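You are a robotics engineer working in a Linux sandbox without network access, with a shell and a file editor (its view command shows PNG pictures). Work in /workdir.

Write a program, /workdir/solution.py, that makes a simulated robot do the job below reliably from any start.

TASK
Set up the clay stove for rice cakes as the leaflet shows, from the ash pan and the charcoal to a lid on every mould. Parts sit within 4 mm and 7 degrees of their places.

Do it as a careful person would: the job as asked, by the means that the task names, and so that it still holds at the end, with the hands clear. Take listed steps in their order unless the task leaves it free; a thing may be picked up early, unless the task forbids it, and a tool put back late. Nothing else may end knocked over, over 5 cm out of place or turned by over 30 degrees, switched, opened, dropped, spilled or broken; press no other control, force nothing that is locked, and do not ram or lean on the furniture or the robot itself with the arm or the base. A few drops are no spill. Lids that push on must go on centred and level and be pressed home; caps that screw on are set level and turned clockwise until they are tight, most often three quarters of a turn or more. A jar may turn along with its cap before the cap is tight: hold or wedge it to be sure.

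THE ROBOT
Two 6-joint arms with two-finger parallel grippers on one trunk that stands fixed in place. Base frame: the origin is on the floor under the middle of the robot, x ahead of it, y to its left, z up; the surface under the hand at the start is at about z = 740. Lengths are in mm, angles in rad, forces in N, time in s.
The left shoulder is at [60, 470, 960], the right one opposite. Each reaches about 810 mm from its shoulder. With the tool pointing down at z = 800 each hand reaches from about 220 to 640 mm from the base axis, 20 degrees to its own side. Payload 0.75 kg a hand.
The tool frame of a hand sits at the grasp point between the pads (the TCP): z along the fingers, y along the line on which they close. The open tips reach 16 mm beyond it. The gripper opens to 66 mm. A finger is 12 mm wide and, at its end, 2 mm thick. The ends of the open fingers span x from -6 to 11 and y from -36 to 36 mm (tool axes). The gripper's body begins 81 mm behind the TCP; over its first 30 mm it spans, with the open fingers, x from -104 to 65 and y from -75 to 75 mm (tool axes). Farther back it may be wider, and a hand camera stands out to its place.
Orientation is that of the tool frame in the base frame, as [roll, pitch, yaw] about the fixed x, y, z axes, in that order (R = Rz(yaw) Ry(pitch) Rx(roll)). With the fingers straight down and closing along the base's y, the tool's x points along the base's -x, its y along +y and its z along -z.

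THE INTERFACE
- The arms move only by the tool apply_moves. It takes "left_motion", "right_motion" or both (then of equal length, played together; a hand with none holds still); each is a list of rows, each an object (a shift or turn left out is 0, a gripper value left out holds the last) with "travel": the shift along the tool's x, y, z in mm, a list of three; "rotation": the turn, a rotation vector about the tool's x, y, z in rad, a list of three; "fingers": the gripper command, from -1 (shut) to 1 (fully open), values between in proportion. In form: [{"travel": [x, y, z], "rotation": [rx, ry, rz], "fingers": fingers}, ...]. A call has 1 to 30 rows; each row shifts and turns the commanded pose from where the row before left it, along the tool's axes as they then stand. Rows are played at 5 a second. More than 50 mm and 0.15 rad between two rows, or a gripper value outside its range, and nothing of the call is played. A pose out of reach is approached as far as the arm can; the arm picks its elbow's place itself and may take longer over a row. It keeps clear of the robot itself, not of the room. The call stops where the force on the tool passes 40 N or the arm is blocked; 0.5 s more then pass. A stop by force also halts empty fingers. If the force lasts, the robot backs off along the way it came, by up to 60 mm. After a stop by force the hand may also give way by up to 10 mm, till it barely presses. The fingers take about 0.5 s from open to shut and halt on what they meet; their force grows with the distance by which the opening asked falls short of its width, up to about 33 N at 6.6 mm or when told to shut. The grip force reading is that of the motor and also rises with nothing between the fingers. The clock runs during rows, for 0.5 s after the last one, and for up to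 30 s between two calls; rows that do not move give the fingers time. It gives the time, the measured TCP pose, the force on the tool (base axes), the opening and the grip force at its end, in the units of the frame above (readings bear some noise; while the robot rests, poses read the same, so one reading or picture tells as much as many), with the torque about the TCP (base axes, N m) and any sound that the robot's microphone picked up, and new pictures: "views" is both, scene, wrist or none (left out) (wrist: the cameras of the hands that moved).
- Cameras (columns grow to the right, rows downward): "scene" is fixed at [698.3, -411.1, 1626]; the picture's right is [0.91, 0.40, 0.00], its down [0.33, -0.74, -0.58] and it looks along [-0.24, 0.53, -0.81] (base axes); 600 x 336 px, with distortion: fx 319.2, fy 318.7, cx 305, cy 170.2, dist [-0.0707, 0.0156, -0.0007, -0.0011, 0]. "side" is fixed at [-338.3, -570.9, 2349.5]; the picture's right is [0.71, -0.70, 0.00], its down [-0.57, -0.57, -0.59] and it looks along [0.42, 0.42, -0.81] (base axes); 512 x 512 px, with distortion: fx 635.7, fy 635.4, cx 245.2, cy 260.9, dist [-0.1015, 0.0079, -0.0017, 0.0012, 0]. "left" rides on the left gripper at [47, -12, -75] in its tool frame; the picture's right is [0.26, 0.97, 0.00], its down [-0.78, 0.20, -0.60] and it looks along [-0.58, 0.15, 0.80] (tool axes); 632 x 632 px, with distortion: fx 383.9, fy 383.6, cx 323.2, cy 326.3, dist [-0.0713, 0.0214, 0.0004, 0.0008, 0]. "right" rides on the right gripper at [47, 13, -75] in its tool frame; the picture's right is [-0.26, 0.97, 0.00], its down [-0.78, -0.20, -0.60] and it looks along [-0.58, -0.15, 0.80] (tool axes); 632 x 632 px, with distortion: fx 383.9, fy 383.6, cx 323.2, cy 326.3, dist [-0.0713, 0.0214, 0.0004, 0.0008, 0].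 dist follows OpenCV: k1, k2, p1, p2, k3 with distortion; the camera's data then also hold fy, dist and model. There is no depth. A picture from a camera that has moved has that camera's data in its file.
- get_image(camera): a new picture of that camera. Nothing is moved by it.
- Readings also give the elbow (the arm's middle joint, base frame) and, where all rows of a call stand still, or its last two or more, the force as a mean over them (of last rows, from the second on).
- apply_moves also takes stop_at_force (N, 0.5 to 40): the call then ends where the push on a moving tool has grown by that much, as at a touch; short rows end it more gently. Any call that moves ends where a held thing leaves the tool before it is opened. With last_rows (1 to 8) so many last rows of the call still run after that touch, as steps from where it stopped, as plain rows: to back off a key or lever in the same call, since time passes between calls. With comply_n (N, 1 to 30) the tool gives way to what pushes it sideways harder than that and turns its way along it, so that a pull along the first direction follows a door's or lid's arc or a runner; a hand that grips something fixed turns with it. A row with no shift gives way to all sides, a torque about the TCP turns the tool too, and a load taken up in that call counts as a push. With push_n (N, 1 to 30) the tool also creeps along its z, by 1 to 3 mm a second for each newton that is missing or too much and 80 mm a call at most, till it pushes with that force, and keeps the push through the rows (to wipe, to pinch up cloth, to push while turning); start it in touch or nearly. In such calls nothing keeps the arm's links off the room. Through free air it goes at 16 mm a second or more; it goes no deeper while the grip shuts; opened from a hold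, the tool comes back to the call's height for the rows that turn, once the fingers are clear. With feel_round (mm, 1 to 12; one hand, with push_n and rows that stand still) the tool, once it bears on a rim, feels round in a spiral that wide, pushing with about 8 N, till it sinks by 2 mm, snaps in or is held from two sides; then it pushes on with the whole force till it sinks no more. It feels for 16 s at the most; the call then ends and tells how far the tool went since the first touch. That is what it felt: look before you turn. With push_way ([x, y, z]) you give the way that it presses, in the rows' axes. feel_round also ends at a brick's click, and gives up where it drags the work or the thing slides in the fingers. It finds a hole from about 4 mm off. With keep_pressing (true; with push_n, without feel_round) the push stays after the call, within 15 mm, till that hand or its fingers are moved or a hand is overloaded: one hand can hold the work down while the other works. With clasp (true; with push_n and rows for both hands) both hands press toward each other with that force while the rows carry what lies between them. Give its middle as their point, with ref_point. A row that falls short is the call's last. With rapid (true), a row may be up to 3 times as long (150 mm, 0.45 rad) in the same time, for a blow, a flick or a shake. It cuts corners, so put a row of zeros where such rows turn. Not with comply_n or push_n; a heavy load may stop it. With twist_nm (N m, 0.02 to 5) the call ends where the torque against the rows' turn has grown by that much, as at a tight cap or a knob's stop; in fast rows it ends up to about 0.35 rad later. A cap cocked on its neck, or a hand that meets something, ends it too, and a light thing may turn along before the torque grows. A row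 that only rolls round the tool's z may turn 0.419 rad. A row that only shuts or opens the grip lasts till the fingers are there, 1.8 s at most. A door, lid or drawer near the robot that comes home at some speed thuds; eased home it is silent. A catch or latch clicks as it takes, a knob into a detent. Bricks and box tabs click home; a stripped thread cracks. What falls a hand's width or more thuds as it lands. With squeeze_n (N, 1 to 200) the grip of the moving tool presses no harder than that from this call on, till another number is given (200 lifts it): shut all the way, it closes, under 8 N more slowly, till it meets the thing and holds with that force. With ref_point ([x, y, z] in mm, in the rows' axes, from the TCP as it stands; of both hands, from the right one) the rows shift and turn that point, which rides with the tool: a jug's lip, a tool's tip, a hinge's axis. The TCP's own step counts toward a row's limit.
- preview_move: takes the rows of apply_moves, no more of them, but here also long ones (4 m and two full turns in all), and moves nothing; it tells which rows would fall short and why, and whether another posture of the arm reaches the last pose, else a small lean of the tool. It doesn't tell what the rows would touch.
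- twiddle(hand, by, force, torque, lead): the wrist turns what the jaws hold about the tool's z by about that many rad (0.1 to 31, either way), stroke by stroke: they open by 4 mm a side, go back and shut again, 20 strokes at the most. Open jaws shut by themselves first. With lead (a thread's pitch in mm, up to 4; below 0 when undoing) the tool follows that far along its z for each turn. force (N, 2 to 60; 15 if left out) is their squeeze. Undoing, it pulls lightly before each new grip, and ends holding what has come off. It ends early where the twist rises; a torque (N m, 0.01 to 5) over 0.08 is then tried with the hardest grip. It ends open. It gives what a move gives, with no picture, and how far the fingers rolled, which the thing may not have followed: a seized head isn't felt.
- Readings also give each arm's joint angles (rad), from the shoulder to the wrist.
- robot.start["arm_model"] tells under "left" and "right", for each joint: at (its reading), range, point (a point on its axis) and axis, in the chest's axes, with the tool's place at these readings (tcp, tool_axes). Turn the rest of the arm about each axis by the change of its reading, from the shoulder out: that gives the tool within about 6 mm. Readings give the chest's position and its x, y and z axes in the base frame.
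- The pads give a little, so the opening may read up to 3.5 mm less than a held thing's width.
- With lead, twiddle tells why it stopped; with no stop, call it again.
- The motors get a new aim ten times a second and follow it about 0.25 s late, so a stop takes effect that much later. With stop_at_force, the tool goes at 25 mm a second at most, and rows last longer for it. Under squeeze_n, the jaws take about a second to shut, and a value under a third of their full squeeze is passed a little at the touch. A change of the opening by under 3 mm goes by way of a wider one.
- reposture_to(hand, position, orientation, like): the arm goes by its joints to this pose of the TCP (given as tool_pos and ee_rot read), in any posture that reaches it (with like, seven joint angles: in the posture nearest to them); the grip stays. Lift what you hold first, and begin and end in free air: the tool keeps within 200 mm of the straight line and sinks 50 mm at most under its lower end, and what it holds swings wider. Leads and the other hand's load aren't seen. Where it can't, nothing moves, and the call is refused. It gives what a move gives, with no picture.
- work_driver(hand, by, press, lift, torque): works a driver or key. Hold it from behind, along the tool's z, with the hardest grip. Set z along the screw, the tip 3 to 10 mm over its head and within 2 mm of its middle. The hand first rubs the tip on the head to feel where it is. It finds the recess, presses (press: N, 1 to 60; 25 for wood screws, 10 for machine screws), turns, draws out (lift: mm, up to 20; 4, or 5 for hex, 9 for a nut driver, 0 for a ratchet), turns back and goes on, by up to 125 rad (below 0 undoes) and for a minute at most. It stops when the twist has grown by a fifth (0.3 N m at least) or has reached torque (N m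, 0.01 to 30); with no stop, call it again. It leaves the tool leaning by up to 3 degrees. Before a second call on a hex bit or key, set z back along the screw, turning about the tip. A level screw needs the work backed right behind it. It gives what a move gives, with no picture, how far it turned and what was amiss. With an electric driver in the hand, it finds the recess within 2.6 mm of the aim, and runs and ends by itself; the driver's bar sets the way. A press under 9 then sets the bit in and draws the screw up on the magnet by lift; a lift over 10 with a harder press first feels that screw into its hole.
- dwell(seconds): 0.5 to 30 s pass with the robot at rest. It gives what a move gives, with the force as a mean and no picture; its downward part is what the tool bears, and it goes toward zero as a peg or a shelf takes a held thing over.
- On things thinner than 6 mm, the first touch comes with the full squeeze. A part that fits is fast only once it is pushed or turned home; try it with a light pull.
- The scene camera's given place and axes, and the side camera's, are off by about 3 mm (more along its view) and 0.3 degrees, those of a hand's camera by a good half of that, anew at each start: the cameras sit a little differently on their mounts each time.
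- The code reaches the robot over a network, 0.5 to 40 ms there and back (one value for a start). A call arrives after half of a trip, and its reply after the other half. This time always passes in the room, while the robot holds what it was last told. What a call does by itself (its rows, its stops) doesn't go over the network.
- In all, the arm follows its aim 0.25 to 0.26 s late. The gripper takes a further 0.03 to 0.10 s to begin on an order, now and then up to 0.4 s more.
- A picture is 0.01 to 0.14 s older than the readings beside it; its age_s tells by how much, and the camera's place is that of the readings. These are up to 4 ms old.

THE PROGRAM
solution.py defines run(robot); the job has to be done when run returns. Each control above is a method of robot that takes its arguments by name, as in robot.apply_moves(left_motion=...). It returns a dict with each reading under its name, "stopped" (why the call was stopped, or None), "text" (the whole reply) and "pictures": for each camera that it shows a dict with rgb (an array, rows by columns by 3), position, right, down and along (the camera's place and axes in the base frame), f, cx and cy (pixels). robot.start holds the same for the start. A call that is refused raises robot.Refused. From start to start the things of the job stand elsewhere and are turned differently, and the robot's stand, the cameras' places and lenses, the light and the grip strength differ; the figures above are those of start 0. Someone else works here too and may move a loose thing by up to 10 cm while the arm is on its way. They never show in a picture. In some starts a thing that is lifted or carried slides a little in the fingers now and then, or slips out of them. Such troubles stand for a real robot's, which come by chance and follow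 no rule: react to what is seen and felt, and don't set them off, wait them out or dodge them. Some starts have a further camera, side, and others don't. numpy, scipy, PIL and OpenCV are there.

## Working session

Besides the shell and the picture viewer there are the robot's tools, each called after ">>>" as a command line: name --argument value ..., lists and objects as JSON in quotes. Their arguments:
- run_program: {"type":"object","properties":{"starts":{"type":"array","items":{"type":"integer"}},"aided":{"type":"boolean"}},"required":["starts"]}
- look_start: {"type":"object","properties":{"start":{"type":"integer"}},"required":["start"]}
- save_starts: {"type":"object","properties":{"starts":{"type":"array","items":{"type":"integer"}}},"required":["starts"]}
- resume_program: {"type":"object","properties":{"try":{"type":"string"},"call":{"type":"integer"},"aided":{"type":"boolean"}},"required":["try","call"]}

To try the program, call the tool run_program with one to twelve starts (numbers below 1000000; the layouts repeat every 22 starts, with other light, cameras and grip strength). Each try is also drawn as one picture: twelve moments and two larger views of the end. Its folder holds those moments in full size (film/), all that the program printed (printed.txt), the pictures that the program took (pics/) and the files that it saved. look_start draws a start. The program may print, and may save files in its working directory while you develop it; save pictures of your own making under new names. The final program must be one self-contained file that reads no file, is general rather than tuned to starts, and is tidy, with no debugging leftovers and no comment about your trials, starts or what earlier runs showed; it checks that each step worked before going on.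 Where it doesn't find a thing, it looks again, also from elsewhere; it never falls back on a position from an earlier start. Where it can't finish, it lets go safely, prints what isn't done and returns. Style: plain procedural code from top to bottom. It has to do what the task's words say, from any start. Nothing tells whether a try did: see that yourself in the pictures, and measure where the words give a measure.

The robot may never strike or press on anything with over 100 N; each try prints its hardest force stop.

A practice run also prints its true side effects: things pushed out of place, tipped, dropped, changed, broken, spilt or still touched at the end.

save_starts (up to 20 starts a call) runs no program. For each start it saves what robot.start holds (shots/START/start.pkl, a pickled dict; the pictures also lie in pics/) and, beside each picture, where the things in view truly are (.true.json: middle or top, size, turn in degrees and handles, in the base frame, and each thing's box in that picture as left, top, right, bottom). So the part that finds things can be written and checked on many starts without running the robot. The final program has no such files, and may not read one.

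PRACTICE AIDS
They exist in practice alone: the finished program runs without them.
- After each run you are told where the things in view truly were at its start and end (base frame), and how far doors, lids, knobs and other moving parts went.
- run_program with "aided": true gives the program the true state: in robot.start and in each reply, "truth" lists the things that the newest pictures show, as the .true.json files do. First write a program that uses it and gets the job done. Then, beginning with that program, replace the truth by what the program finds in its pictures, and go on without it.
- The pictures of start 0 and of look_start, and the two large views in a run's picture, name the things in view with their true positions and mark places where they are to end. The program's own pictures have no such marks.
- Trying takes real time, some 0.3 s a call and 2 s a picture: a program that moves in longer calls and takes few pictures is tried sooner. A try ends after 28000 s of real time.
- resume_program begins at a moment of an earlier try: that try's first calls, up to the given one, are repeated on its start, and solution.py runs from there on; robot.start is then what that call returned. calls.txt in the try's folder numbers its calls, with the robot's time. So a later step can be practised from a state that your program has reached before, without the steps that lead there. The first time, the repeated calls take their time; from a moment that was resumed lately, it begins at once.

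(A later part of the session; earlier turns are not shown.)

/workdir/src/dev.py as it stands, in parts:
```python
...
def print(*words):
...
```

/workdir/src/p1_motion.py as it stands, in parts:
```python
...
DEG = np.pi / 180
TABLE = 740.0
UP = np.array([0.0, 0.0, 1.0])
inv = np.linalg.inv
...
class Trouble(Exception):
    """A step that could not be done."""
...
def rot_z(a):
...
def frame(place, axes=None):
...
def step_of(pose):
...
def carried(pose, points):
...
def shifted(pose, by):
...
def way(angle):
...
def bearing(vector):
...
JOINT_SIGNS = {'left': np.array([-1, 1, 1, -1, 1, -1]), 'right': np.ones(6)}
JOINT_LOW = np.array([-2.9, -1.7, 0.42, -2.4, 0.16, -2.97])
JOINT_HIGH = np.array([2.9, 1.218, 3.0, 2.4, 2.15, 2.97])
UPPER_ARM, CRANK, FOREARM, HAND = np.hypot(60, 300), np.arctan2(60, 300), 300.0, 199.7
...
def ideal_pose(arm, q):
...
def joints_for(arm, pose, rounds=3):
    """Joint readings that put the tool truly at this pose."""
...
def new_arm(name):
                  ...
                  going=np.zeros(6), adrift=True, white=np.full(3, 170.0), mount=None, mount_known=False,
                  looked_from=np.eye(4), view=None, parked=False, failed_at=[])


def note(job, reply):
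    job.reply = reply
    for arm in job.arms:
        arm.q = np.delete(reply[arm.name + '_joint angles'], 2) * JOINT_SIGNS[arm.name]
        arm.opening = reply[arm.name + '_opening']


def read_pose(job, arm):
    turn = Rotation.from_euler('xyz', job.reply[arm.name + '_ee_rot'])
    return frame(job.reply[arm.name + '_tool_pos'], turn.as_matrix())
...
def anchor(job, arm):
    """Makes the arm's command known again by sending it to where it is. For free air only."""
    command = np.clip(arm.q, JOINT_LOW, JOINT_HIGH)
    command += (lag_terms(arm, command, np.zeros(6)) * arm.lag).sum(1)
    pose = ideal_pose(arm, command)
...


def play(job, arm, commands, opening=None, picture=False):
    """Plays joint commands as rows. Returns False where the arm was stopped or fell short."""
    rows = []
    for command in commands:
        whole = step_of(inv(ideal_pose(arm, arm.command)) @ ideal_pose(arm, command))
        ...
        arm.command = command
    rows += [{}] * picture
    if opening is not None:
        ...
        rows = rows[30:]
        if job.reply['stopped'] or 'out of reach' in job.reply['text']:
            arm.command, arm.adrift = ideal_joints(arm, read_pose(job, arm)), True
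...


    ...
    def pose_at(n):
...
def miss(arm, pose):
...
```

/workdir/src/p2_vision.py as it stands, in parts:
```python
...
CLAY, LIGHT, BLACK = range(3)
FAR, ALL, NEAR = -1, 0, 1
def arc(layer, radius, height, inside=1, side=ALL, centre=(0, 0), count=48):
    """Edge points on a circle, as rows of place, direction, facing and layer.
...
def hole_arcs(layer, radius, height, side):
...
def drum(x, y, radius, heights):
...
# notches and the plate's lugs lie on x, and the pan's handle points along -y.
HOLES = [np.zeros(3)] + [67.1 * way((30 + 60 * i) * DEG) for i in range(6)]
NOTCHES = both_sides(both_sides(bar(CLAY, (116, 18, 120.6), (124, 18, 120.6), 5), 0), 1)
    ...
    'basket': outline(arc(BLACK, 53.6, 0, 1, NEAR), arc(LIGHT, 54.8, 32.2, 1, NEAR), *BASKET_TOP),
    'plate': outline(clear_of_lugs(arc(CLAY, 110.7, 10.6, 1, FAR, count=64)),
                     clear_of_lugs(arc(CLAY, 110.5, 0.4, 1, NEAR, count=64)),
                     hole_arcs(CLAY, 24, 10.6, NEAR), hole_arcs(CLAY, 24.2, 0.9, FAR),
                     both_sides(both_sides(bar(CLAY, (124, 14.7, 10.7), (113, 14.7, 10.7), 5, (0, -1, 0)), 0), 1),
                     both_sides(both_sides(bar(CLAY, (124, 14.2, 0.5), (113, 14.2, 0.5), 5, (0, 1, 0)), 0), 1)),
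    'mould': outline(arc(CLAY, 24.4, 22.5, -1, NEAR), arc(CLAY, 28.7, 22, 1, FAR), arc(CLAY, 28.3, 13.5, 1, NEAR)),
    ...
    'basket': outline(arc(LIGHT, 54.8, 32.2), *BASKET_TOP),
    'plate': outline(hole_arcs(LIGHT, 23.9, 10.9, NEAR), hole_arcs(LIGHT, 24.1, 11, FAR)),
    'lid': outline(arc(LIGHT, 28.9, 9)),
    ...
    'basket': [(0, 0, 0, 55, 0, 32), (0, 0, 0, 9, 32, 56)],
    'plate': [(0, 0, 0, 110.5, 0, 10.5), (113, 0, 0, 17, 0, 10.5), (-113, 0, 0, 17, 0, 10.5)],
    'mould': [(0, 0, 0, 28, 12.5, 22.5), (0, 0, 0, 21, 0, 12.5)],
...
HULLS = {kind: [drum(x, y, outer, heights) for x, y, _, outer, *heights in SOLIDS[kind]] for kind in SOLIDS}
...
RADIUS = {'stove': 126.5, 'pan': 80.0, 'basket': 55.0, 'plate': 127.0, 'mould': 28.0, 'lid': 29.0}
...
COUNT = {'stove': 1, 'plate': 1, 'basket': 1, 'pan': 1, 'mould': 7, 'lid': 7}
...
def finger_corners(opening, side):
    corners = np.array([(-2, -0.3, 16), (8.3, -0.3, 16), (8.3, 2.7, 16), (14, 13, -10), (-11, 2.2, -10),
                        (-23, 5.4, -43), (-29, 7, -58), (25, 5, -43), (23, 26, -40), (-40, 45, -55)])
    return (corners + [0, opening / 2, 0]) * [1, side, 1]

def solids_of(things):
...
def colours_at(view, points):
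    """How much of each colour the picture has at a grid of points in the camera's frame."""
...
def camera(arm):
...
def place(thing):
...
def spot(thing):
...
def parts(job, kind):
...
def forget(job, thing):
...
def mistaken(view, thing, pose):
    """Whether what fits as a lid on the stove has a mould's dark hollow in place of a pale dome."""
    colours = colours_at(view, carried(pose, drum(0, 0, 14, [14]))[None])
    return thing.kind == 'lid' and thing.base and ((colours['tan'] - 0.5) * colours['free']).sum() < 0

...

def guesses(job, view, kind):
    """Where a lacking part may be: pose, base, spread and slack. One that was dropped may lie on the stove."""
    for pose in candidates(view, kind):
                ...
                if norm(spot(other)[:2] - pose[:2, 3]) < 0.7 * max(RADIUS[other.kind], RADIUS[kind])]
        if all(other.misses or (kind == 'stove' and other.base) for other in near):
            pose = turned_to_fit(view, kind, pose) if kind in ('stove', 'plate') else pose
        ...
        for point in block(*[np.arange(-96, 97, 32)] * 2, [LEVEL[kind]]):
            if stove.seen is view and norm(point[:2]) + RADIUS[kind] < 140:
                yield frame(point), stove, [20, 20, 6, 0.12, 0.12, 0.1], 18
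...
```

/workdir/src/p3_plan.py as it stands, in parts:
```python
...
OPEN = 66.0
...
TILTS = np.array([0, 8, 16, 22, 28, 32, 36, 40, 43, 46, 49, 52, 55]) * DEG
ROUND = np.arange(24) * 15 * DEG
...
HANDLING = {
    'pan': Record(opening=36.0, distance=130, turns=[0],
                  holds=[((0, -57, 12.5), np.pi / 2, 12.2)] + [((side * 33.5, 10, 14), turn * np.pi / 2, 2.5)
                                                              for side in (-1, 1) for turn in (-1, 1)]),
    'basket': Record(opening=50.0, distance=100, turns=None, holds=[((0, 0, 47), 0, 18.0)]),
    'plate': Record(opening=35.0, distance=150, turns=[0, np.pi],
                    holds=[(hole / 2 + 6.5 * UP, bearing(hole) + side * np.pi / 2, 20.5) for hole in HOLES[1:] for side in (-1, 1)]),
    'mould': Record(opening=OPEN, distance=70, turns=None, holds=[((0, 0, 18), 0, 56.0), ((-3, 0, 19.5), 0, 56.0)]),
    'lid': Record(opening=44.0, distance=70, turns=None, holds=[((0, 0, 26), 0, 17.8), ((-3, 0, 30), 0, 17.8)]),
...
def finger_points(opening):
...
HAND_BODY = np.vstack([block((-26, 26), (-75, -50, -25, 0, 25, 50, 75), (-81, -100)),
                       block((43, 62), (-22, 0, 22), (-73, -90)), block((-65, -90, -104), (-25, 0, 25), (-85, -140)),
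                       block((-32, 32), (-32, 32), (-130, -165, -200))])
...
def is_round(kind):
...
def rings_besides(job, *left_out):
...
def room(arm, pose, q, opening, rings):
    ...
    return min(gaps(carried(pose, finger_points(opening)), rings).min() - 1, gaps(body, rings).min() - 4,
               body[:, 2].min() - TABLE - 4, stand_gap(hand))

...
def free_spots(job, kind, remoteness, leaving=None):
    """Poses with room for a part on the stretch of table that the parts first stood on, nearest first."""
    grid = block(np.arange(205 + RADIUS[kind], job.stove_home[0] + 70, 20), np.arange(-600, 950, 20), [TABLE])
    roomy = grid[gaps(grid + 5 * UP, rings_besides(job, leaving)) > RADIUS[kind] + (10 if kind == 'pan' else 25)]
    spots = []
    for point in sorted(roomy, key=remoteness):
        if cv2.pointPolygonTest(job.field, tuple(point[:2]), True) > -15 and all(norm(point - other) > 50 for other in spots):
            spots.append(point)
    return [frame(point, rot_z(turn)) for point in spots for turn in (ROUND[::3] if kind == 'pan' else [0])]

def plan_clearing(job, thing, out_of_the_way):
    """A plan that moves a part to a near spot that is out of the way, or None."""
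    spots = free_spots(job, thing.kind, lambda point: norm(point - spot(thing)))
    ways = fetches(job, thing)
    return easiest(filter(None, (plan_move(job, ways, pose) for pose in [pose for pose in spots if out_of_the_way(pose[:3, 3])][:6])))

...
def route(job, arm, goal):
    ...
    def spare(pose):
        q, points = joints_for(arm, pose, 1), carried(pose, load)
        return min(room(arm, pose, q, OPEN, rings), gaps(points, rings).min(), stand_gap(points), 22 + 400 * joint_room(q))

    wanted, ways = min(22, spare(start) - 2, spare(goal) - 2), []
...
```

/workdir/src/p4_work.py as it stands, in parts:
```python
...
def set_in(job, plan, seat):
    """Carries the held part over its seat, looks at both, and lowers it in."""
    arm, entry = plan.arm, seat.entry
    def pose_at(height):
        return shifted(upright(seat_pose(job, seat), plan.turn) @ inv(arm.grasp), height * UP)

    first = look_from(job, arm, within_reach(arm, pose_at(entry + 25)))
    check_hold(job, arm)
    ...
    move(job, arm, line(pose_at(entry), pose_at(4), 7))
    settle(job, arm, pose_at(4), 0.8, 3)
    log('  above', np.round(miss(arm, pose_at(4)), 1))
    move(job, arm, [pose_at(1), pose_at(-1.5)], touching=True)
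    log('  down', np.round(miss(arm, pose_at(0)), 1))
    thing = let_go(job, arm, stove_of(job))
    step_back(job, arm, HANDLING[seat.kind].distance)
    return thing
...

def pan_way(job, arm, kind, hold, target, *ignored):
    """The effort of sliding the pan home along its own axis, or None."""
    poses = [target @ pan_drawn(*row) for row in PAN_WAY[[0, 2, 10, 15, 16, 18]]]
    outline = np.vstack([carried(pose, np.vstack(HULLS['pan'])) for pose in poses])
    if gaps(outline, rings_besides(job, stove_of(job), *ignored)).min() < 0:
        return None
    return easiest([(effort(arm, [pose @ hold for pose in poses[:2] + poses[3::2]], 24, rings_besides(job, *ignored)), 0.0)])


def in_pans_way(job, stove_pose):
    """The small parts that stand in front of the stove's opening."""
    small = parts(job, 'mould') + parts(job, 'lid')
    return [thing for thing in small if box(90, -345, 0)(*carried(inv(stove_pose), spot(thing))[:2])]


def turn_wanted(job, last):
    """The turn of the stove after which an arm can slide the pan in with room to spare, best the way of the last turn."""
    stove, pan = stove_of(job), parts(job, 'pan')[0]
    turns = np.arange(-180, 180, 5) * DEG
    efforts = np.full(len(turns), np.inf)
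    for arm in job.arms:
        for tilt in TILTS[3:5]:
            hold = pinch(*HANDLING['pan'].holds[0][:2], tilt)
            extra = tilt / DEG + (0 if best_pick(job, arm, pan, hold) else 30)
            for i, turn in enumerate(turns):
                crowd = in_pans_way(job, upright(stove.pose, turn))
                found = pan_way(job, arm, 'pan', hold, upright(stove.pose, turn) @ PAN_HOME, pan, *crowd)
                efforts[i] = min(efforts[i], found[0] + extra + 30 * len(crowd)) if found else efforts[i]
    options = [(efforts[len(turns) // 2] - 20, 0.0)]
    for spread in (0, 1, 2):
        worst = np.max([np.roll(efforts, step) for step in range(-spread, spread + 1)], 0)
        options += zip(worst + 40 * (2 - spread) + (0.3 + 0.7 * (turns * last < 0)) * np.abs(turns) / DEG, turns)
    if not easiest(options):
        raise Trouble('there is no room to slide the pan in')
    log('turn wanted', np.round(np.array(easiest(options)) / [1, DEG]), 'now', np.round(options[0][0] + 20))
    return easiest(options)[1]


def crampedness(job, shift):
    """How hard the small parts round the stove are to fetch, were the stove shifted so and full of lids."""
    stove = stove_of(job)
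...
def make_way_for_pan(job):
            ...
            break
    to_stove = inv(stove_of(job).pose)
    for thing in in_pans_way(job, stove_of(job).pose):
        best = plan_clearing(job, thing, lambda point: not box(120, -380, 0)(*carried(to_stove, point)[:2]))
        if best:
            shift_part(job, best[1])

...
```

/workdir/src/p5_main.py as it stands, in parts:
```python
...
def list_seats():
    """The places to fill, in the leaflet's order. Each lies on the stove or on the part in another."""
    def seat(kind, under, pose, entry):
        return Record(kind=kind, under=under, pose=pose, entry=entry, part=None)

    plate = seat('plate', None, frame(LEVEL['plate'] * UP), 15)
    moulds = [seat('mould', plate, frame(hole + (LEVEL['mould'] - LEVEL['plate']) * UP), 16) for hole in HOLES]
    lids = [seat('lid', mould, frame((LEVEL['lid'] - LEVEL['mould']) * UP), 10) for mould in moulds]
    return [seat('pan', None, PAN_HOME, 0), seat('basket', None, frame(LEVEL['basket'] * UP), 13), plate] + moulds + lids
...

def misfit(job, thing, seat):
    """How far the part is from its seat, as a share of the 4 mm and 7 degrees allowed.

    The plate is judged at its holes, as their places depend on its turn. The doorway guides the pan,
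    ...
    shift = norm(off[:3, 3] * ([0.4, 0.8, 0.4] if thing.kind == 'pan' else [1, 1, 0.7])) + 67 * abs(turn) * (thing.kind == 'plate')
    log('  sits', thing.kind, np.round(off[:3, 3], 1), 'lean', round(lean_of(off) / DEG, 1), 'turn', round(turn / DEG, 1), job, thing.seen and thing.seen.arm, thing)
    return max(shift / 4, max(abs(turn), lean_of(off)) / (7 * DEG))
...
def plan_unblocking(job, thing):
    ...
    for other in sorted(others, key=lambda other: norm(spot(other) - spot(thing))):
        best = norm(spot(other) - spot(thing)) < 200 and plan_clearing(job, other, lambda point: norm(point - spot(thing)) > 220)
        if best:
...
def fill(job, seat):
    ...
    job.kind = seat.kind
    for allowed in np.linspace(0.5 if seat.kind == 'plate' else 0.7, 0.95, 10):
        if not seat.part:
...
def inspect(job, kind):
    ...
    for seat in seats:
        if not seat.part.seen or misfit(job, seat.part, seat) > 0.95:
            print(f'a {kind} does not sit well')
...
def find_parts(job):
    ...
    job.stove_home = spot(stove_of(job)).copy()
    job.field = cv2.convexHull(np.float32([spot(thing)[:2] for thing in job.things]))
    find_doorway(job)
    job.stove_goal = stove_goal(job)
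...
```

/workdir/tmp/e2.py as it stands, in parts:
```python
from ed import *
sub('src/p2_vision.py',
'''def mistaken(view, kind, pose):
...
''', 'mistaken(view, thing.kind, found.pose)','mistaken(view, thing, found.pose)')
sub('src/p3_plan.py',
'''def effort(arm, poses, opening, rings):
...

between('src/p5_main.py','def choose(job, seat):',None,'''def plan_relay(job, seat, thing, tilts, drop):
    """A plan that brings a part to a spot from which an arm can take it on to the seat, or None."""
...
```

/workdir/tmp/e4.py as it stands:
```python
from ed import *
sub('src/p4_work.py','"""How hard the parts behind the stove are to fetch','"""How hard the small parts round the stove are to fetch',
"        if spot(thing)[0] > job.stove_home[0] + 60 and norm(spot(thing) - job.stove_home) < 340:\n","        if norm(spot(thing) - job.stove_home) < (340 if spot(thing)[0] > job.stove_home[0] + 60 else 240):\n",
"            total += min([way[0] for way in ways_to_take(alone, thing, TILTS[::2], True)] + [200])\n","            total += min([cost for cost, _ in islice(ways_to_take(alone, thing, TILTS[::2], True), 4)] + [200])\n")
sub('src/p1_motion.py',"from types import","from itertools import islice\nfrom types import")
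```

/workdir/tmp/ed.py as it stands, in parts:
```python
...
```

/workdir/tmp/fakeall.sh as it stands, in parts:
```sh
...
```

View /workdir/tmp/m.png

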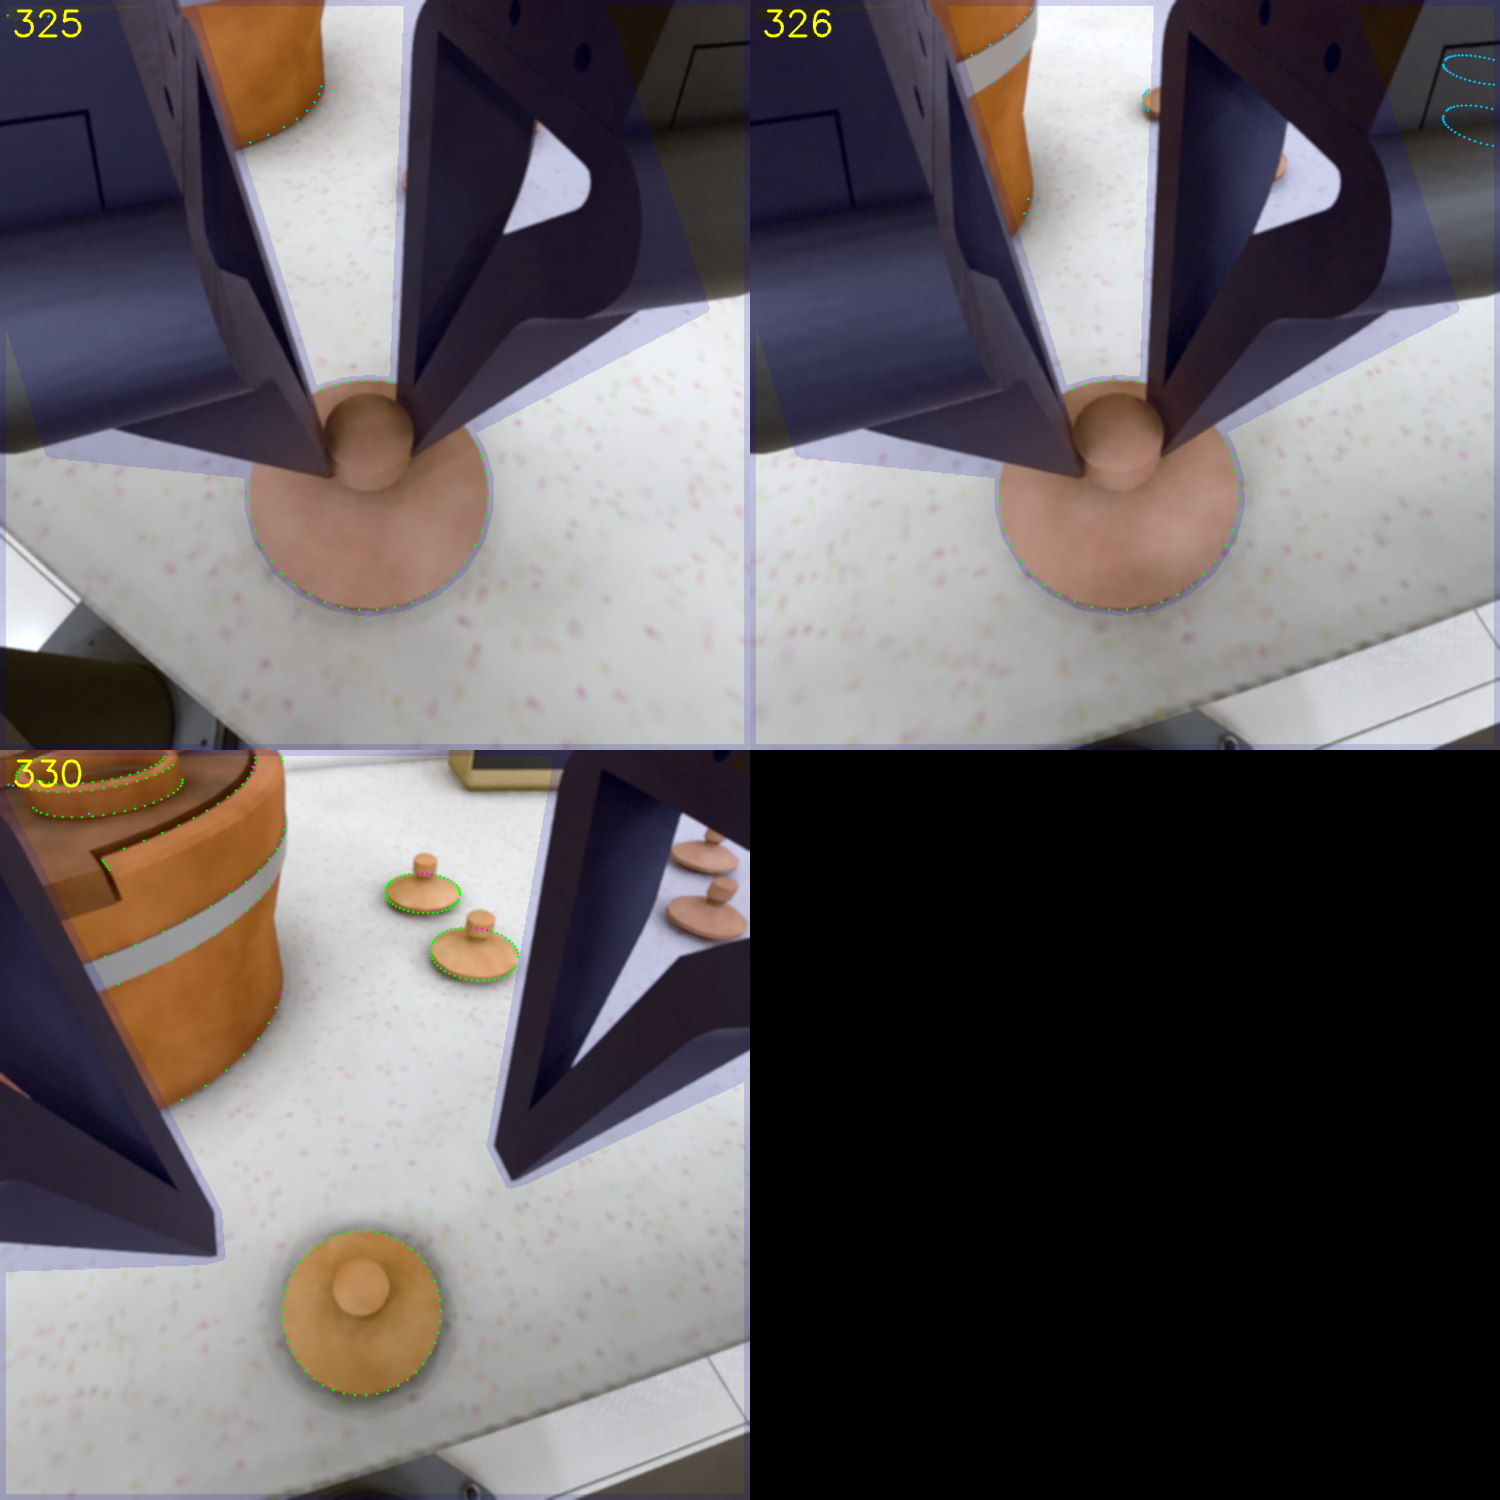

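```bash
cd /workdir/tmp; cat > mv.py <<'E'
# things that changed place on the table between replies without being held, by the truth
import sys,pickle,glob,numpy as np
for d in sorted(sum((glob.glob(f'/workdir/runs/{a}*') for a in sys.argv[1:]),[])):
    L=pickle.load(open(d+'/log.pkl','rb')); prev=None; out=[]
    for i,(n,kw,r) in enumerate(L):
        T=r.get('truth')
        if not T: continue
        tools=[np.array(r[a+'_tool_pos']) for a in('left','right')]
        if prev is None: prev={}; 
        for t in T:
            k=(t['name'],tuple(t['centre'][:2])); c=np.array(t['centre'])
            near=[v for (nm,_),v in prev.items() if nm==t['name'] and np.linalg.norm(v[0][:2]-c[:2])<4]
            if i>12 and not near and t['foot_top_z'][0]<742 and min(np.linalg.norm(c-p) for p in tools)>(160 if 'stove' in t['name'] else 90): out.append((i,t['name'],t['centre'][:2],t['tilt']))
            prev[k]=(c,i)
    print(d.split('/')[-1],out[:8])
E
python mv.py 016; for x in "30 44" "30 233" "34 360" "40 326"; do set -- $x; echo == $x; grep -B3 -A4 -E "^$2 !!" ../runs/016_start$1/dev.txt | cut -c1-170; done
```

```text
016_start23 []
016_start24 [(70, 'clay stove', [475.0, 241.0], 0)]
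016_start26 []
016_start27 []
016_start30 [(230, 'mould lid', [273.0, 247.0], 0), (231, 'mould lid', [271.0, 323.0], 0)]
016_start34 [(360, 'clay mould', [636.0, -151.0], 0)]
016_start40 []
016_start42 [(60, 'clay stove', [481.0, 266.0], 0)]
== 30 44
38 turn wanted [64.  0.] now 84.0
39 take L t0 [st82] pan [259 505 740] S0.98 clock 93
43   hold L t0 [-0.3  2.2  1.   0.8  0.6 -0.2] S0.91 op 2.5 []
44 !! the left arm was stopped: out of reach
49 turn wanted [64.  0.] now 84.0
51 take L t0 [st100] pan [300 548 740] S0.98 clock 117
55   hold L t0 [-0.3  1.1 -0.1 -0.5  0.1 -0.1] S0.89 op 2.3 []
56   hold L t0 [-0.1  1.8  0.2  0.2 -0.1  0.3] S0.93 op 2.3 []
== 30 233
229   sits mould [ 0.2 -2.9 -0.8] lean 0.6 turn 0.0 L t0 [st89 mo92 mo85 mo100 mo100 mo83 mo79 mo88] S0.80
229   sits mould [-1.  -0.5 -0.6] lean 0.4 turn 0.0 L t0 [st89 mo92 mo85 mo100 mo100 mo83 mo79 mo88] S0.88
230 take L t0 [] lid [276 237 740] S1.00 clock 420
233 !! the fingers missed the lid
237 take L t0 [st95] lid [276 237 740] UNSEEN clock 428
237 !! the lid is not where it was seen
241 take L t0 [] lid [272 322 740] S1.00 clock 435
245   hold L t0 [ 1.1 -0.   0.2 -0.2 -0.2  0.2] S1.00 op 16.4 []
== 34 360
355   down [ 0.2 -0.4 -0.5]
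358   sits mould [-0.4 -1.2 -1.3] lean 1.1 turn 0.0 L t15 [st97 pl100 mo100 mo96 mo100 mo92] S0.93
360 take R t31 [] mould [606 -73 740] UNSEEN clock 631
360 !! the mould is not where it was seen
364 take R t32 [] mould [ 640 -140  740] S1.00 clock 638
370   hold R t32 [-0.6 -0.1  1.2 -0.4 -0.5 -0.3] S0.98 op 56.4 []
371   hold R t31 [ 0.6 -0.1  0.7 -0.4 -0.2 -0.3] S0.95 op 55.8 []
377 take L t0 [st90] mould [252 124 740] S1.00 clock 665
== 40 326
325   sits lid [-0.2 -0.6  2.2] lean 1.3 turn 0.0 L t15 [st90 pa72 mo100 mo92 mo87 mo89 mo90 mo95 li93 li100 li100] S1.00
325   sits lid [ 16.2 -64.5  -2.8] lean 0.8 turn 0.0 L t15 [st90 pa72 mo100 mo92 mo87 mo89 mo90 mo95 li93 li100 li100] S1.00
326 take L t16 [st91 mo100 mo100 mo96 mo96 mo94 li100] lid [513  95 864] UNSEEN clock 563
326 !! the lid is not where it was seen
329 take L t22 [] lid [430 -42 740] S1.00 clock 568
335   hold L t22 [ 1.1  0.1  1.4 -0.1 -0.9  0.1] S0.86 op 16.2 []
336   hold L t21 [ 1.2  0.1  0.9  0.3 -4.4  0.1] S0.85 op 16.2 [st81 mo97 mo96 mo72 li84]
337   hold L t18 [ 1.2 -0.   1.1  0.4 -4.9  0.1] S0.85 op 16.2 [st75 mo100 mo100 mo88 li93]
```

```bash
cd /workdir; python - <<'E'
import pickle,numpy as np
np.set_printoptions(precision=2,suppress=True,linewidth=190)
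L=pickle.load(open('runs/016_start30/log.pkl','rb'))
for i in range(43,49):
    n,kw,r=L[i]; pan=[t for t in r.get('truth',[]) if t['name']=='ash pan']
    print(i,n,len(kw.get('left_motion',[])),np.array(r['left_joint angles']),r['left_tool_pos'],r['left_force'],r['stopped'],[(t['centre'],t['tilt'],t['yaw']) for t in pan])
print(L[44][2]['text'][:700])
E
```

```text
43 apply_moves 5 [-0.21  0.05  0.    2.54 -0.03  0.52 -1.54] [293.7, 522.2, 802.6] [-0.4, -1.2, -8.5] None [([261.0, 510.0, 793.0], 1, 10.0)]
44 apply_moves 30 [-0.17  0.17  0.    2.48 -0.07  0.47 -3.01] [308.8, 520.2, 780.4] [-5.4, -1.1, 1.6] None [([296.0, 551.0, 772.0], 1, -78.0)]
45 apply_moves 0 [-0.17  0.17  0.    2.48 -0.07  0.47 -3.01] [309.0, 520.2, 780.5] [-6.5, -1.6, 1.9] None [([296.0, 551.0, 772.0], 1, -78.0)]
46 apply_moves 3 [-0.17  0.23  0.    2.48 -0.07  0.4  -3.01] [313.6, 519.6, 766.9] [-0.5, 0.1, 2.7] None [([301.0, 551.0, 758.0], 1, -79.0)]
47 apply_moves 1 [-0.17  0.23  0.    2.48 -0.07  0.4  -3.01] [313.3, 519.5, 766.9] [-1.4, -0.2, -0.6] None [([301.0, 551.0, 756.0], 0, -79.0)]
48 apply_moves 2 [-0.18  0.16  0.    2.48 -0.07  0.46 -3.01] [315.7, 524.0, 784.2] [-0.7, -3.4, -8.0] None [([301.0, 551.0, 756.0], 0, -79.0)]
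clock: 103.1
left_tool_pos: [308.8, 520.2, 780.4]
left_ee_rot: [-3.112, -0.019, 0.244]
left_force: [-5.4, -1.1, 1.6]
left_wrist_torque: [-0.13, 0.06, 0.49]
left_opening: 2.5
left_grip_force: 28.3
left_joint angles: [-0.175, 0.173, 0.0, 2.484, -0.068, 0.469, -3.011]
left_elbow: [166.8, 487.7, 1243.9]
left hand out of reach, approached as far as the arm can: row 19 (row 19: joint 6 at its end (1 is at the shoulder); short by 2.0 mm and 0.087 rad)
right_tool_pos: [303.1, -491.0, 1038.9]
right_ee_rot: [-3.119, -0.042, -3.121]
right_force: [1.0, -0.5, -0.7]
right_wrist_torque: [-0.03, 0.03, -0.02]
right_opening: 66.1
right_grip_force: 0.1
right_joint angles: [-0.065, -0.353, 0.0, 2.002, -0.026, 1
```

```bash
cd /workdir; cp -r src tmp/src_016; cd tmp; cat > e5.py <<'E'
from ed import *
between('src/p1_motion.py',"    rows = []\n    for command in commands:","    rows += [{}] * picture",'''    poses, rows = [ideal_pose(arm, q) for q in [arm.command] + commands], []
    for start, end in zip(poses, poses[1:]):
        whole = step_of(inv(start) @ end)
        count = int(max(norm(whole[:3]) / 47, norm(whole[3:]) / 0.142)) + 1
        travel, turn = whole[:3] / count, whole[3:] / count
        rows += [{'travel': Rotation.from_rotvec(-i * turn).apply(travel).tolist(), 'rotation': turn.tolist()} for i in range(count)]
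    arm.command = commands[-1]
''')
sub('src/p1_motion.py',"0.16, -2.97])","0.16, -2.88])","2.15, 2.97])","2.15, 2.88])",
    "view=None, parked=False, failed_at=[])","view=None, parked=False, failed_at=[], leaflet=np.array([700.0, 400.0]))",
    "    command = np.clip(arm.q, JOINT_LOW, JOINT_HIGH)\n","    command = np.clip(arm.q, JOINT_LOW, JOINT_HIGH)\n")
sub('src/p2_vision.py',"67.1 * way","67.8 * way",
    "arc(CLAY, 110.7, 10.6, 1, FAR","arc(CLAY, 111.7, 10.6, 1, FAR","arc(CLAY, 110.5, 0.4, 1, NEAR","arc(CLAY, 111.5, 0.4, 1, NEAR",
    "hole_arcs(CLAY, 24, 10.6, NEAR), hole_arcs(CLAY, 24.2, 0.9, FAR)","hole_arcs(CLAY, 24.2, 10.6, NEAR), hole_arcs(CLAY, 24.4, 0.9, FAR)",
    "(124, 14.7, 10.7), (113, 14.7, 10.7)","(125, 14.8, 10.7), (114, 14.8, 10.7)","(124, 14.2, 0.5), (113, 14.2, 0.5)","(125, 14.3, 0.5), (114, 14.3, 0.5)",
    "hole_arcs(LIGHT, 23.9, 10.9, NEAR), hole_arcs(LIGHT, 24.1, 11, FAR)","hole_arcs(LIGHT, 24.15, 10.9, NEAR), hole_arcs(LIGHT, 24.35, 11, FAR)",
    "'plate': [(0, 0, 0, 110.5, 0, 10.5)","'plate': [(0, 0, 0, 111.5, 0, 10.5)",
    "(23, 26, -40), (-40, 45, -55)])","(23, 26, -40), (-40, 45, -55), (-45, 90, -62)])",
    """    colours = colours_at(view, carried(pose, drum(0, 0, 14, [14]))[None])
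    return thing.kind == 'lid' and thing.base and ((colours['tan'] - 0.5) * colours['free']).sum() < 0""",
    """    colours = colours_at(view, carried(pose, drum(0, 0, 13, [7]))[None])
    return thing.kind == 'lid' and thing.base and ((colours['tan'] - 0.7) * colours['free']).sum() < 1""",
    """        if all(other.misses or (kind == 'stove' and other.base) for other in near):""",
    """        if leaflet_gap(view.arm, pose[None, :3, 3]) > 0 and all(other.misses or (kind == 'stove' and other.base) for other in near):""",
    """            if stove.seen is view and norm(point[:2]) + RADIUS[kind] < 140:""",
    """            to_eye = camera(view.arm)[:3, 3] - carried(stove.pose, point)
            if stove.seen is view and norm(point[:2]) + RADIUS[kind] < 140 and to_eye[2] > 0.6 * norm(to_eye):""",
    '''def guesses(job, view, kind):
    """Where a lacking part may be: pose, base, spread and slack. One that was dropped may lie on the stove."""''',
    '''def leaflet_gap(arm, points):
    """How far the points are from the leaflet, which leans back behind the stove and to the left of it."""
    x, y, z = points.T
    return np.maximum(arm.leaflet[0] + 0.3 * (z - TABLE) - x, arm.leaflet[1] - y).min()


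def guesses(job, view, kind):
    """Where a lacking part may be: pose, base, spread and slack.

    The leaflet's drawings do not count. A part that was dropped may lie on the stove.
    """''')
sub('src/p3_plan.py',"holds=[((0, 0, 18), 0, 56.0), ((-3, 0, 19.5), 0, 56.0)]","holds=[((0, 0, 20), 0, 56.0), ((-3, 0, 20), 0, 56.0)]",
    "body[:, 2].min() - TABLE - 4, stand_gap(hand))","body[:, 2].min() - TABLE - 4, leaflet_gap(arm, body), stand_gap(hand))",
    "stand_gap(points), 22 + 400","stand_gap(points),\n                   leaflet_gap(arm, points), 22 + 400",
    "np.arange(205 + RADIUS[kind], job.stove_home[0] + 70, 20)","np.arange(job.stove_home[0] + 145 - max(RADIUS[kind], 80), 205 + RADIUS[kind], -20)",
    "cv2.pointPolygonTest(job.field, tuple(point[:2]), True) > -15 and","cv2.pointPolygonTest(job.field, tuple(point[:2]), True) > 15 and",
    "> RADIUS[kind] + (10 if kind == 'pan' else 25)]","> RADIUS[kind] + (25 if is_round(kind) else 10)]",
    """    return [frame(point, rot_z(turn)) for point in spots for turn in (ROUND[::3] if kind == 'pan' else [0])]""",
    """    return [frame(point, rot_z(turn)) for point in spots for turn in {'pan': ROUND[::3], 'plate': ROUND[:12:3]}.get(kind, [0])]""",
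    "lambda point: norm(point - spot(thing)))\n","lambda point: norm(point - spot(thing)), thing)\n",
    "if out_of_the_way(pose[:3, 3])][:6]","if out_of_the_way(pose)][:8]")
sub('src/p5_main.py',"lambda point: norm(point - spot(thing)) > 220","lambda pose: norm(pose[:3, 3] - spot(thing)) > 220",
    """    def seat(kind, under, pose, entry):
        return Record(kind=kind, under=under, pose=pose, entry=entry, part=None)
""","""    def seat(kind, under, pose, entry, play=0.0):
        return Record(kind=kind, under=under, pose=pose, entry=entry, play=play, part=None)
""","* UP), 16) for hole","* UP), 16, 0.8) for hole","* UP), 10) for mould","* UP), 10, 1.5) for mould",
    '''def misfit(job, thing, seat):
    """How far the part is from its seat, as a share of the 4 mm and 7 degrees allowed.
''','''def astray(job, point):
    """How far a point is, sideways, from where the nearest mould stands when all is centred."""
    return min(((point - hole) * [1, 1, 0] for hole in carried(upright(stove_of(job).pose), HOLES)), key=norm)


def aim_at(job, seat):
    """The seat's pose, moved within its play so as to make up for the parts below."""
    pose = seat_pose(job, seat)
    off = astray(job, pose[:3, 3])
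    return shifted(pose, -off * min(0.6, seat.play / (norm(off) + 1e-9)))


def misfit(job, thing, seat):
    """How far the part is from its seat, as a share of the 4 mm and 7 degrees allowed.
''',
    "    log('  sits', thing.kind, np.round(off[:3, 3], 1),","    if seat.under:\n        shift = max(shift, norm(astray(job, spot(thing))))\n    log('  sits', thing.kind, np.round(off[:3, 3], 1), 'astray %.1f' % norm(astray(job, spot(thing))),",
    "np.linspace(0.5 if seat.kind == 'plate' else 0.7, 0.95, 10)","np.linspace(0.42 if seat.kind == 'plate' else 0.7, 0.9, 10)",
    "misfit(job, seat.part, seat) > 0.95","misfit(job, seat.part, seat) > 0.9",
    """    job.field = cv2.convexHull(np.float32([spot(thing)[:2] for thing in job.things]))
""","""    for arm in job.arms:
        arm.leaflet = job.stove_home[:2] + [150, 15]
    for thing in [thing for thing in job.things if leaflet_gap(job.arms[0], spot(thing)[None]) < 0]:
        forget(job, thing)
    survey(job, COUNT)
    job.field = cv2.convexHull(np.float32([spot(thing) + RADIUS[thing.kind] * way(a) for thing in job.things for a in ROUND])[:, :2].copy())
""")
sub('src/p4_work.py',"upright(seat_pose(job, seat), plan.turn) @ inv(arm.grasp), height * UP)\n\n    first","upright(aim_at(job, seat), plan.turn) @ inv(arm.grasp), height * UP)\n\n    first")
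between('src/p4_work.py',"    settle(job, arm, pose_at(4), 0.8, 3)\n","    thing = let_go(job, arm, stove_of(job))\n    step_back",'''    tips_gap = gaps(carried(pose_at(0), finger_points(OPEN)), solids_of(parts(job, 'plate'))).min()
    last = pose_at(np.clip(1.5 - tips_gap, 0.5, 3))
    for _ in range(3):
        settle(job, arm, pose_at(4), 0.8, 3)
        move(job, arm, [last], touching=True)
        log('  down', np.round(miss(arm, pose_at(0)), 1), 'tips %.1f' % tips_gap)
        if norm(miss(arm, last)[:2]) < 1:
            break
''')
sub('src/p4_work.py','''"""Carries the held part over its seat, looks at both, and lowers it in."""''','''"""Carries the held part over its seat, looks at both, and lowers it in without pressing on what is below."""''')
between('src/p4_work.py',"def pan_way(job","def crampedness",'''def pan_way(job, arm, kind, hold, target, *ignored):
    """The effort of sliding the pan home along its own axis, or None. A nearly straight wrist steers badly."""
    poses = [target @ pan_drawn(*row) for row in PAN_WAY[[0, 2, 10, 15, 16, 18]]]
    outline = np.vstack([carried(pose, np.vstack(HULLS['pan'])) for pose in poses])
    if gaps(outline, rings_besides(job, stove_of(job), *ignored)).min() < 0:
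        return None
    straight = 150 * max(0.45 - joints_for(arm, poses[1] @ hold, 1)[4], 0)
    return easiest([(straight + effort(arm, [pose @ hold for pose in poses[:2] + poses[3::2]], 24, rings_besides(job, *ignored)), 0.0)])


def pans_lane(stove_pose):
    """Points that the pan and the hand pass on their way into the stove."""
    hand = carried(pinch(*HANDLING['pan'].holds[0][:2], 28 * DEG), np.vstack([HAND_BODY, finger_points(24)]))
    points = np.vstack(HULLS['pan'] + [hand])
    return np.vstack([carried(stove_pose @ PAN_HOME @ pan_drawn(*row), points) for row in PAN_WAY[[2, 10, 15, 16, 17]]])


def in_pans_way(job, stove_pose):
    lane = pans_lane(stove_pose)
    return [thing for thing in job.things if thing.kind not in ('stove', 'pan') and gaps(lane, solids_of([thing])).min() < 12]


def turn_wanted(job, last):
    """The turn of the stove after which the pan can be slid in with room to spare, best the way of the last turn."""
    stove, pan = stove_of(job), parts(job, 'pan')[0]
    arm, turns = nearer_arm(job, place(pan)), np.arange(-180, 180, 5) * DEG
    efforts = np.full(len(turns), np.inf)
    for i, turn in enumerate(turns):
        pose = upright(stove.pose, turn)
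        crowd = in_pans_way(job, pose)
        for tilt in TILTS[3:5]:
            found = pan_way(job, arm, 'pan', pinch(*HANDLING['pan'].holds[0][:2], tilt), pose @ PAN_HOME, pan, *crowd)
            efforts[i] = min(efforts[i], found[0] + tilt / DEG + 12 * len(crowd)) if found else efforts[i]
    options = [(efforts[len(turns) // 2] - 15, 0.0)]
    for spread in (0, 1, 2):
        worst = np.max([np.roll(efforts, step) for step in range(-spread, spread + 1)], 0)
        options += zip(worst + 20 * (2 - spread) + (0.15 + 0.5 * (turns * last < 0)) * np.abs(turns) / DEG, turns)
    if not easiest(options):
        raise Trouble('there is no room to slide the pan in')
    log('turn wanted', np.round(np.array(easiest(options)) / [1, DEG]), 'now', np.round(options[0][0] + 15), 'door', round(bearing(-stove.pose[:3, 1]) / DEG))
    return easiest(options)[1]


''')
between('src/p4_work.py',"    to_stove = inv(stove_of(job).pose)","        if best:\n            shift_part",'''    lane = pans_lane(stove_of(job).pose)
    for thing in in_pans_way(job, stove_of(job).pose):
        best = plan_clearing(job, thing, lambda pose: gaps(lane, solids_of([imagined(thing.kind, pose)])).min() > 25)
''')
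E
python e5.py; sed -i 's/67\.1\*/67.8*/' chk.py; sed -i "s/ or 'out of reach' in job.reply\['text'\]/&/" ../src/p1_motion.py; time ./fakeall.sh
```

```text
0 t 552 cpu 15 moved [-1. 36.] door 112 in 17 drags -25 -22 -25 | L0 L22 L0 L0 L0 L0 L0 L16 L28 R8 L0 R36 L0 L0 L0 L0 L8 L32 R0 L0 R0 L0  
1 t 640 cpu 18 moved [ 4. 38.] door 81 in 17 drags 27 22 30 0 | L0 L22 L8 L0 R28 L32 R0 L0 R28 R16 R16 R32 L8 R0 L16 R0 L0 R32 R16 R16 R32  
3 t 90 cpu 7 moved [ 4. -1.] door 85 in 0 drags 28 25 35 0 |  {'no arm can bring a pan to its place [[293.0, 634.0]]': 1} 
2 t 602 cpu 17 moved [-31.  28.] door 109 in 17 drags -35 -30 0 | L0 L0 L28 L0 L0 L0 L0 L0 L16 R8 L0 R40 L0 R8 L0 L0 L0 L8 L32 L32 L46 L0 R0 L0  
4 t 92 cpu 6 moved [-11.  13.] door 83 in 0 drags -32 -33 -35 0 |  {'no arm can bring a pan to its place [[292.0, 444.0]]': 1} 
6 t 51 cpu 3 moved [-1. 42.] door 89 in 0 drags 0 |  {'no arm can bring a pan to its place [[260.0, 439.0]]': 1} 
5 t 513 cpu 14 moved [ 4. 37.] door 129 in 17 drags -30 -20 0 | L0 L28 L0 L0 L0 L0 L8 L22 L32 R32 L0 R32 L0 L0 L0 L0 L0 L16 L28 L32  
7 t 423 cpu 12 moved [ 4. -1.] door 114 in 15 drags -35 -30 0 | L22 L0 L0 L0 L0 L0 L0 L16 L16 L28 L0 L0 L0 L28 R0 L0 L43 {'the fingers missed the lid [[667.0, 55.0], [467.0, -170.0]]': 1} 
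9 t 517 cpu 14 moved [-25.   8.] door -126 in 17 drags 35 15 | L0 L28 L0 L0 L0 L0 L0 L8 L22 L28 R0 L0 L0 L0 L0 L16 L32 R49 L0 R0 L0  
8 t 552 cpu 17 moved [ 4. 38.] door 115 in 17 drags -33 -30 0 | L0 L28 L0 L0 L0 L0 L0 L8 L28 L28 R40 L0 L0 L0 L0 L22 L40 L0 R0 L0 R0 L0  
10 t 77 cpu 5 moved [-4. 21.] door 113 in 0 drags -30 -35 0 |  {'no arm can bring a pan to its place [[277.0, 556.0]]': 1} 
11 t 111 cpu 7 moved [ 3. -3.] door 88 in 0 drags -33 -33 -30 0 | L0 {'no arm can bring a pan to its place [[270.0, 444.0]]': 1} 
12 t 581 cpu 16 moved [-2. 42.] door 126 in 17 drags -28 -27 0 | L0 L0 L28 L0 L0 L0 L0 L8 L32 R0 L8 R0 L0 R32 L8 L0 L0 L0 L8 L28 L32 R0 L0  
13 t 591 cpu 18 moved [ 0. 42.] door 117 in 17 drags -35 -30 0 | L0 L0 L28 L0 L0 L0 L0 L0 L8 L22 L32 R0 L8 L0 L0 L28 L40 L0 R0 L0 R0 L0 R0 L0  
14 t 512 cpu 13 moved [ 0. 42.] door 110 in 17 drags -35 -35 0 | L0 L22 L0 L0 L0 L0 L0 L0 L28 L32 L32 L0 L0 L0 L16 L22 R22 L0 R0 L0  
15 t 547 cpu 16 moved [-28.  38.] door 119 in 17 drags -35 -25 | L22 L0 L0 L0 L0 L0 L28 L40 L0 R0 L0 R28 L0 L0 L0 L0 L8 L16 R8 L0 R0 L0  
16 t 93 cpu 6 moved [3. 3.] door 96 in 0 drags -25 -27 -35 0 |  {'no arm can bring a pan to its place [[243.0, 478.0]]': 1} 
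17 t 525 cpu 14 moved [-3. -3.] door 114 in 17 drags -33 -35 0 | L0 L28 L0 L0 L0 L0 L0 L0 L22 L28 R28 L0 L0 L0 L0 L22 L28 R0 L0 L32 L0  
18 t 677 cpu 25 moved [-0. 42.] door -179 in 17 drags 0 | L0 L28 L0 L8 L0 R0 L0 R0 L0 R16 L8 R0 L16 R0 L22 R8 L8 L8 L0 L22 L32 R32 L22 R8 L22 R43 L8  
19 t 571 cpu 17 moved [21. 34.] door 118 in 17 drags -35 -22 | L0 L22 L0 L0 L0 L0 L8 L22 R0 L0 R32 L0 R0 L0 L0 L0 L0 L8 L32 R0 L0 R8 L0  
20 t 101 cpu 7 moved [-0. 35.] door 94 in 0 drags -27 -33 -30 | L0 {'no arm can bring a pan to its place [[259.0, 434.0]]': 1} 
21 t 109 cpu 9 moved [-17.  17.] door 102 in 0 drags -35 -22 -20 0 | L0 {'no arm can bring a pan to its place [[239.0, 452.0]]': 1} 
real	2m34.284s
user	4m56.530s
sys	0m0.973s
```

```bash
cd /workdir/tmp; cat > t64.py <<'E'
from fakelib import *
for n in map(int,sys.argv[1:]):
    job=job_of(n)
    for a in job.arms: a.leaflet=job.stove_home[:2]+[150,15]
    job.field = cv2.convexHull(np.float32([spot(thing) + RADIUS[thing.kind] * way(a) for thing in job.things for a in ROUND])[:, :2].copy())
    S=pickle.load(open(f'stuck{n}.pkl','rb'))
    for k in('stove','plate','pan','basket'): parts(job,k)[0].pose=[p for kk,p,_ in S if kk==k][0]
    stove=stove_of(job); lane=pans_lane(stove.pose); print(n,'home',job.stove_home,'stove',spot(stove),[(t.kind,spot(t).round()) for t in in_pans_way(job,stove.pose)],'basket',spot(parts(job,'basket')[0]))
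    for t in in_pans_way(job,stove.pose):
        sp=free_spots(job,t.kind,lambda p:norm(p-spot(t)),t); print(len(sp),[(p[:2,3].round().tolist(),round(gaps(lane, solids_of([imagined(t.kind, p)])).min())) for p in sp[::4]])
        ways=fetches(job,t); print(len(ways))
E
python t64.py 4 6 10 20 3 | sed 's/np.float64//g'
```

```text
4 home [473. 170. 740.] stove [462.39 182.53 740.  ] [('plate', array([496., 447., 740.]))] basket [327. 664. 740.]
8 [([491.0, 460.0], -4), ([491.0, 520.0], -2)]
10
6 home [457. 249. 740.] stove [456.31 291.1  740.  ] [('plate', array([480., 598., 740.]))] basket [274. 726. 740.]
12 [([475.0, 600.0], -3), ([435.0, 560.0], -4), ([475.0, 660.0], 5)]
10
10 home [492. 320. 740.] stove [488.17 341.06 740.  ] [('plate', array([488., 611., 740.]))] basket [289. 733. 740.]
8 [([490.0, 620.0], -3), ([490.0, 680.0], 25)]
10
20 home [474. 229. 740.] stove [473.84 263.77 740.  ] [('plate', array([489., 546., 740.]))] basket [279. 622. 740.]
8 [([492.0, 540.0], -4), ([492.0, 600.0], -2)]
10
3 home [484. 375. 740.] stove [487.66 373.87 740.  ] [('plate', array([483., 667., 740.]))] basket [279. 886. 740.]
12 [([482.0, 660.0], -4), ([482.0, 720.0], -2), ([482.0, 780.0], 15)]
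10
```

```bash
cd /workdir/tmp; python - <<'E'
from ed import *
sub('src/p3_plan.py',"True) > 15 and all(norm(point - other) > 50","True) > 45 - RADIUS[kind] and all(norm(point - other) > 50")
sub('src/p4_work.py',".min() > 25)",".min() > 18)")
E
time ./fakeall.sh 3 4 6 10 11 16 20 21
```

```text
4 t 92 cpu 6 moved [-11.  13.] door 83 in 0 drags -32 -33 -35 0 |  {'no arm can bring a pan to its place [[292.0, 444.0]]': 1} 
3 t 502 cpu 14 moved [ 4. -1.] door 85 in 17 drags 28 25 35 0 | L0 L28 L0 L0 L0 L0 L0 L8 L16 L28 L32 L0 L0 L0 L0 L0 L32 R16 L0  
6 t 655 cpu 20 moved [-1. 42.] door 89 in 17 drags 0 | L0 L0 L28 L0 L0 L0 L0 L16 R0 L0 R0 L0 R43 L0 R0 L0 L0 L16 L16 L22 R0 L0 R0 L0 R8 L0  
10 t 546 cpu 17 moved [-4. 21.] door 113 in 17 drags -30 -35 0 | L0 L0 L28 L0 L0 L0 L0 L0 L0 L32 L36 L0 R8 L0 L0 L0 L0 L28 L32 L32 R0 L0  
11 t 640 cpu 21 moved [ 3. -3.] door 88 in 17 drags -33 -33 -30 0 | L0 L22 L0 L0 L0 L0 L8 R16 L0 R32 R32 R0 L8 L0 L22 L32 R0 L0 R46 L0 R0 L0 R22 L8  
16 t 606 cpu 19 moved [3. 3.] door 96 in 17 drags -25 -27 -35 0 | L0 L0 L28 L0 L0 L0 L0 L22 L28 L28 L32 R0 L0 L0 L0 L0 L16 R0 L0 R0 L0 R32 L0  
21 t 109 cpu 9 moved [-17.  17.] door 102 in 0 drags -35 -22 -20 0 | L0 {'no arm can bring a pan to its place [[239.0, 452.0]]': 1} 
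20 t 630 cpu 20 moved [-0. 35.] door 94 in 17 drags -27 -33 -30 | L0 L0 L28 L0 L0 L0 L0 L0 L22 L28 R0 L0 R22 L0 L0 L0 L32 L40 L0 R0 L0 R0 L0 R0 L0  
real	1m13.227s
user	2m14.602s
sys	0m0.387s
```

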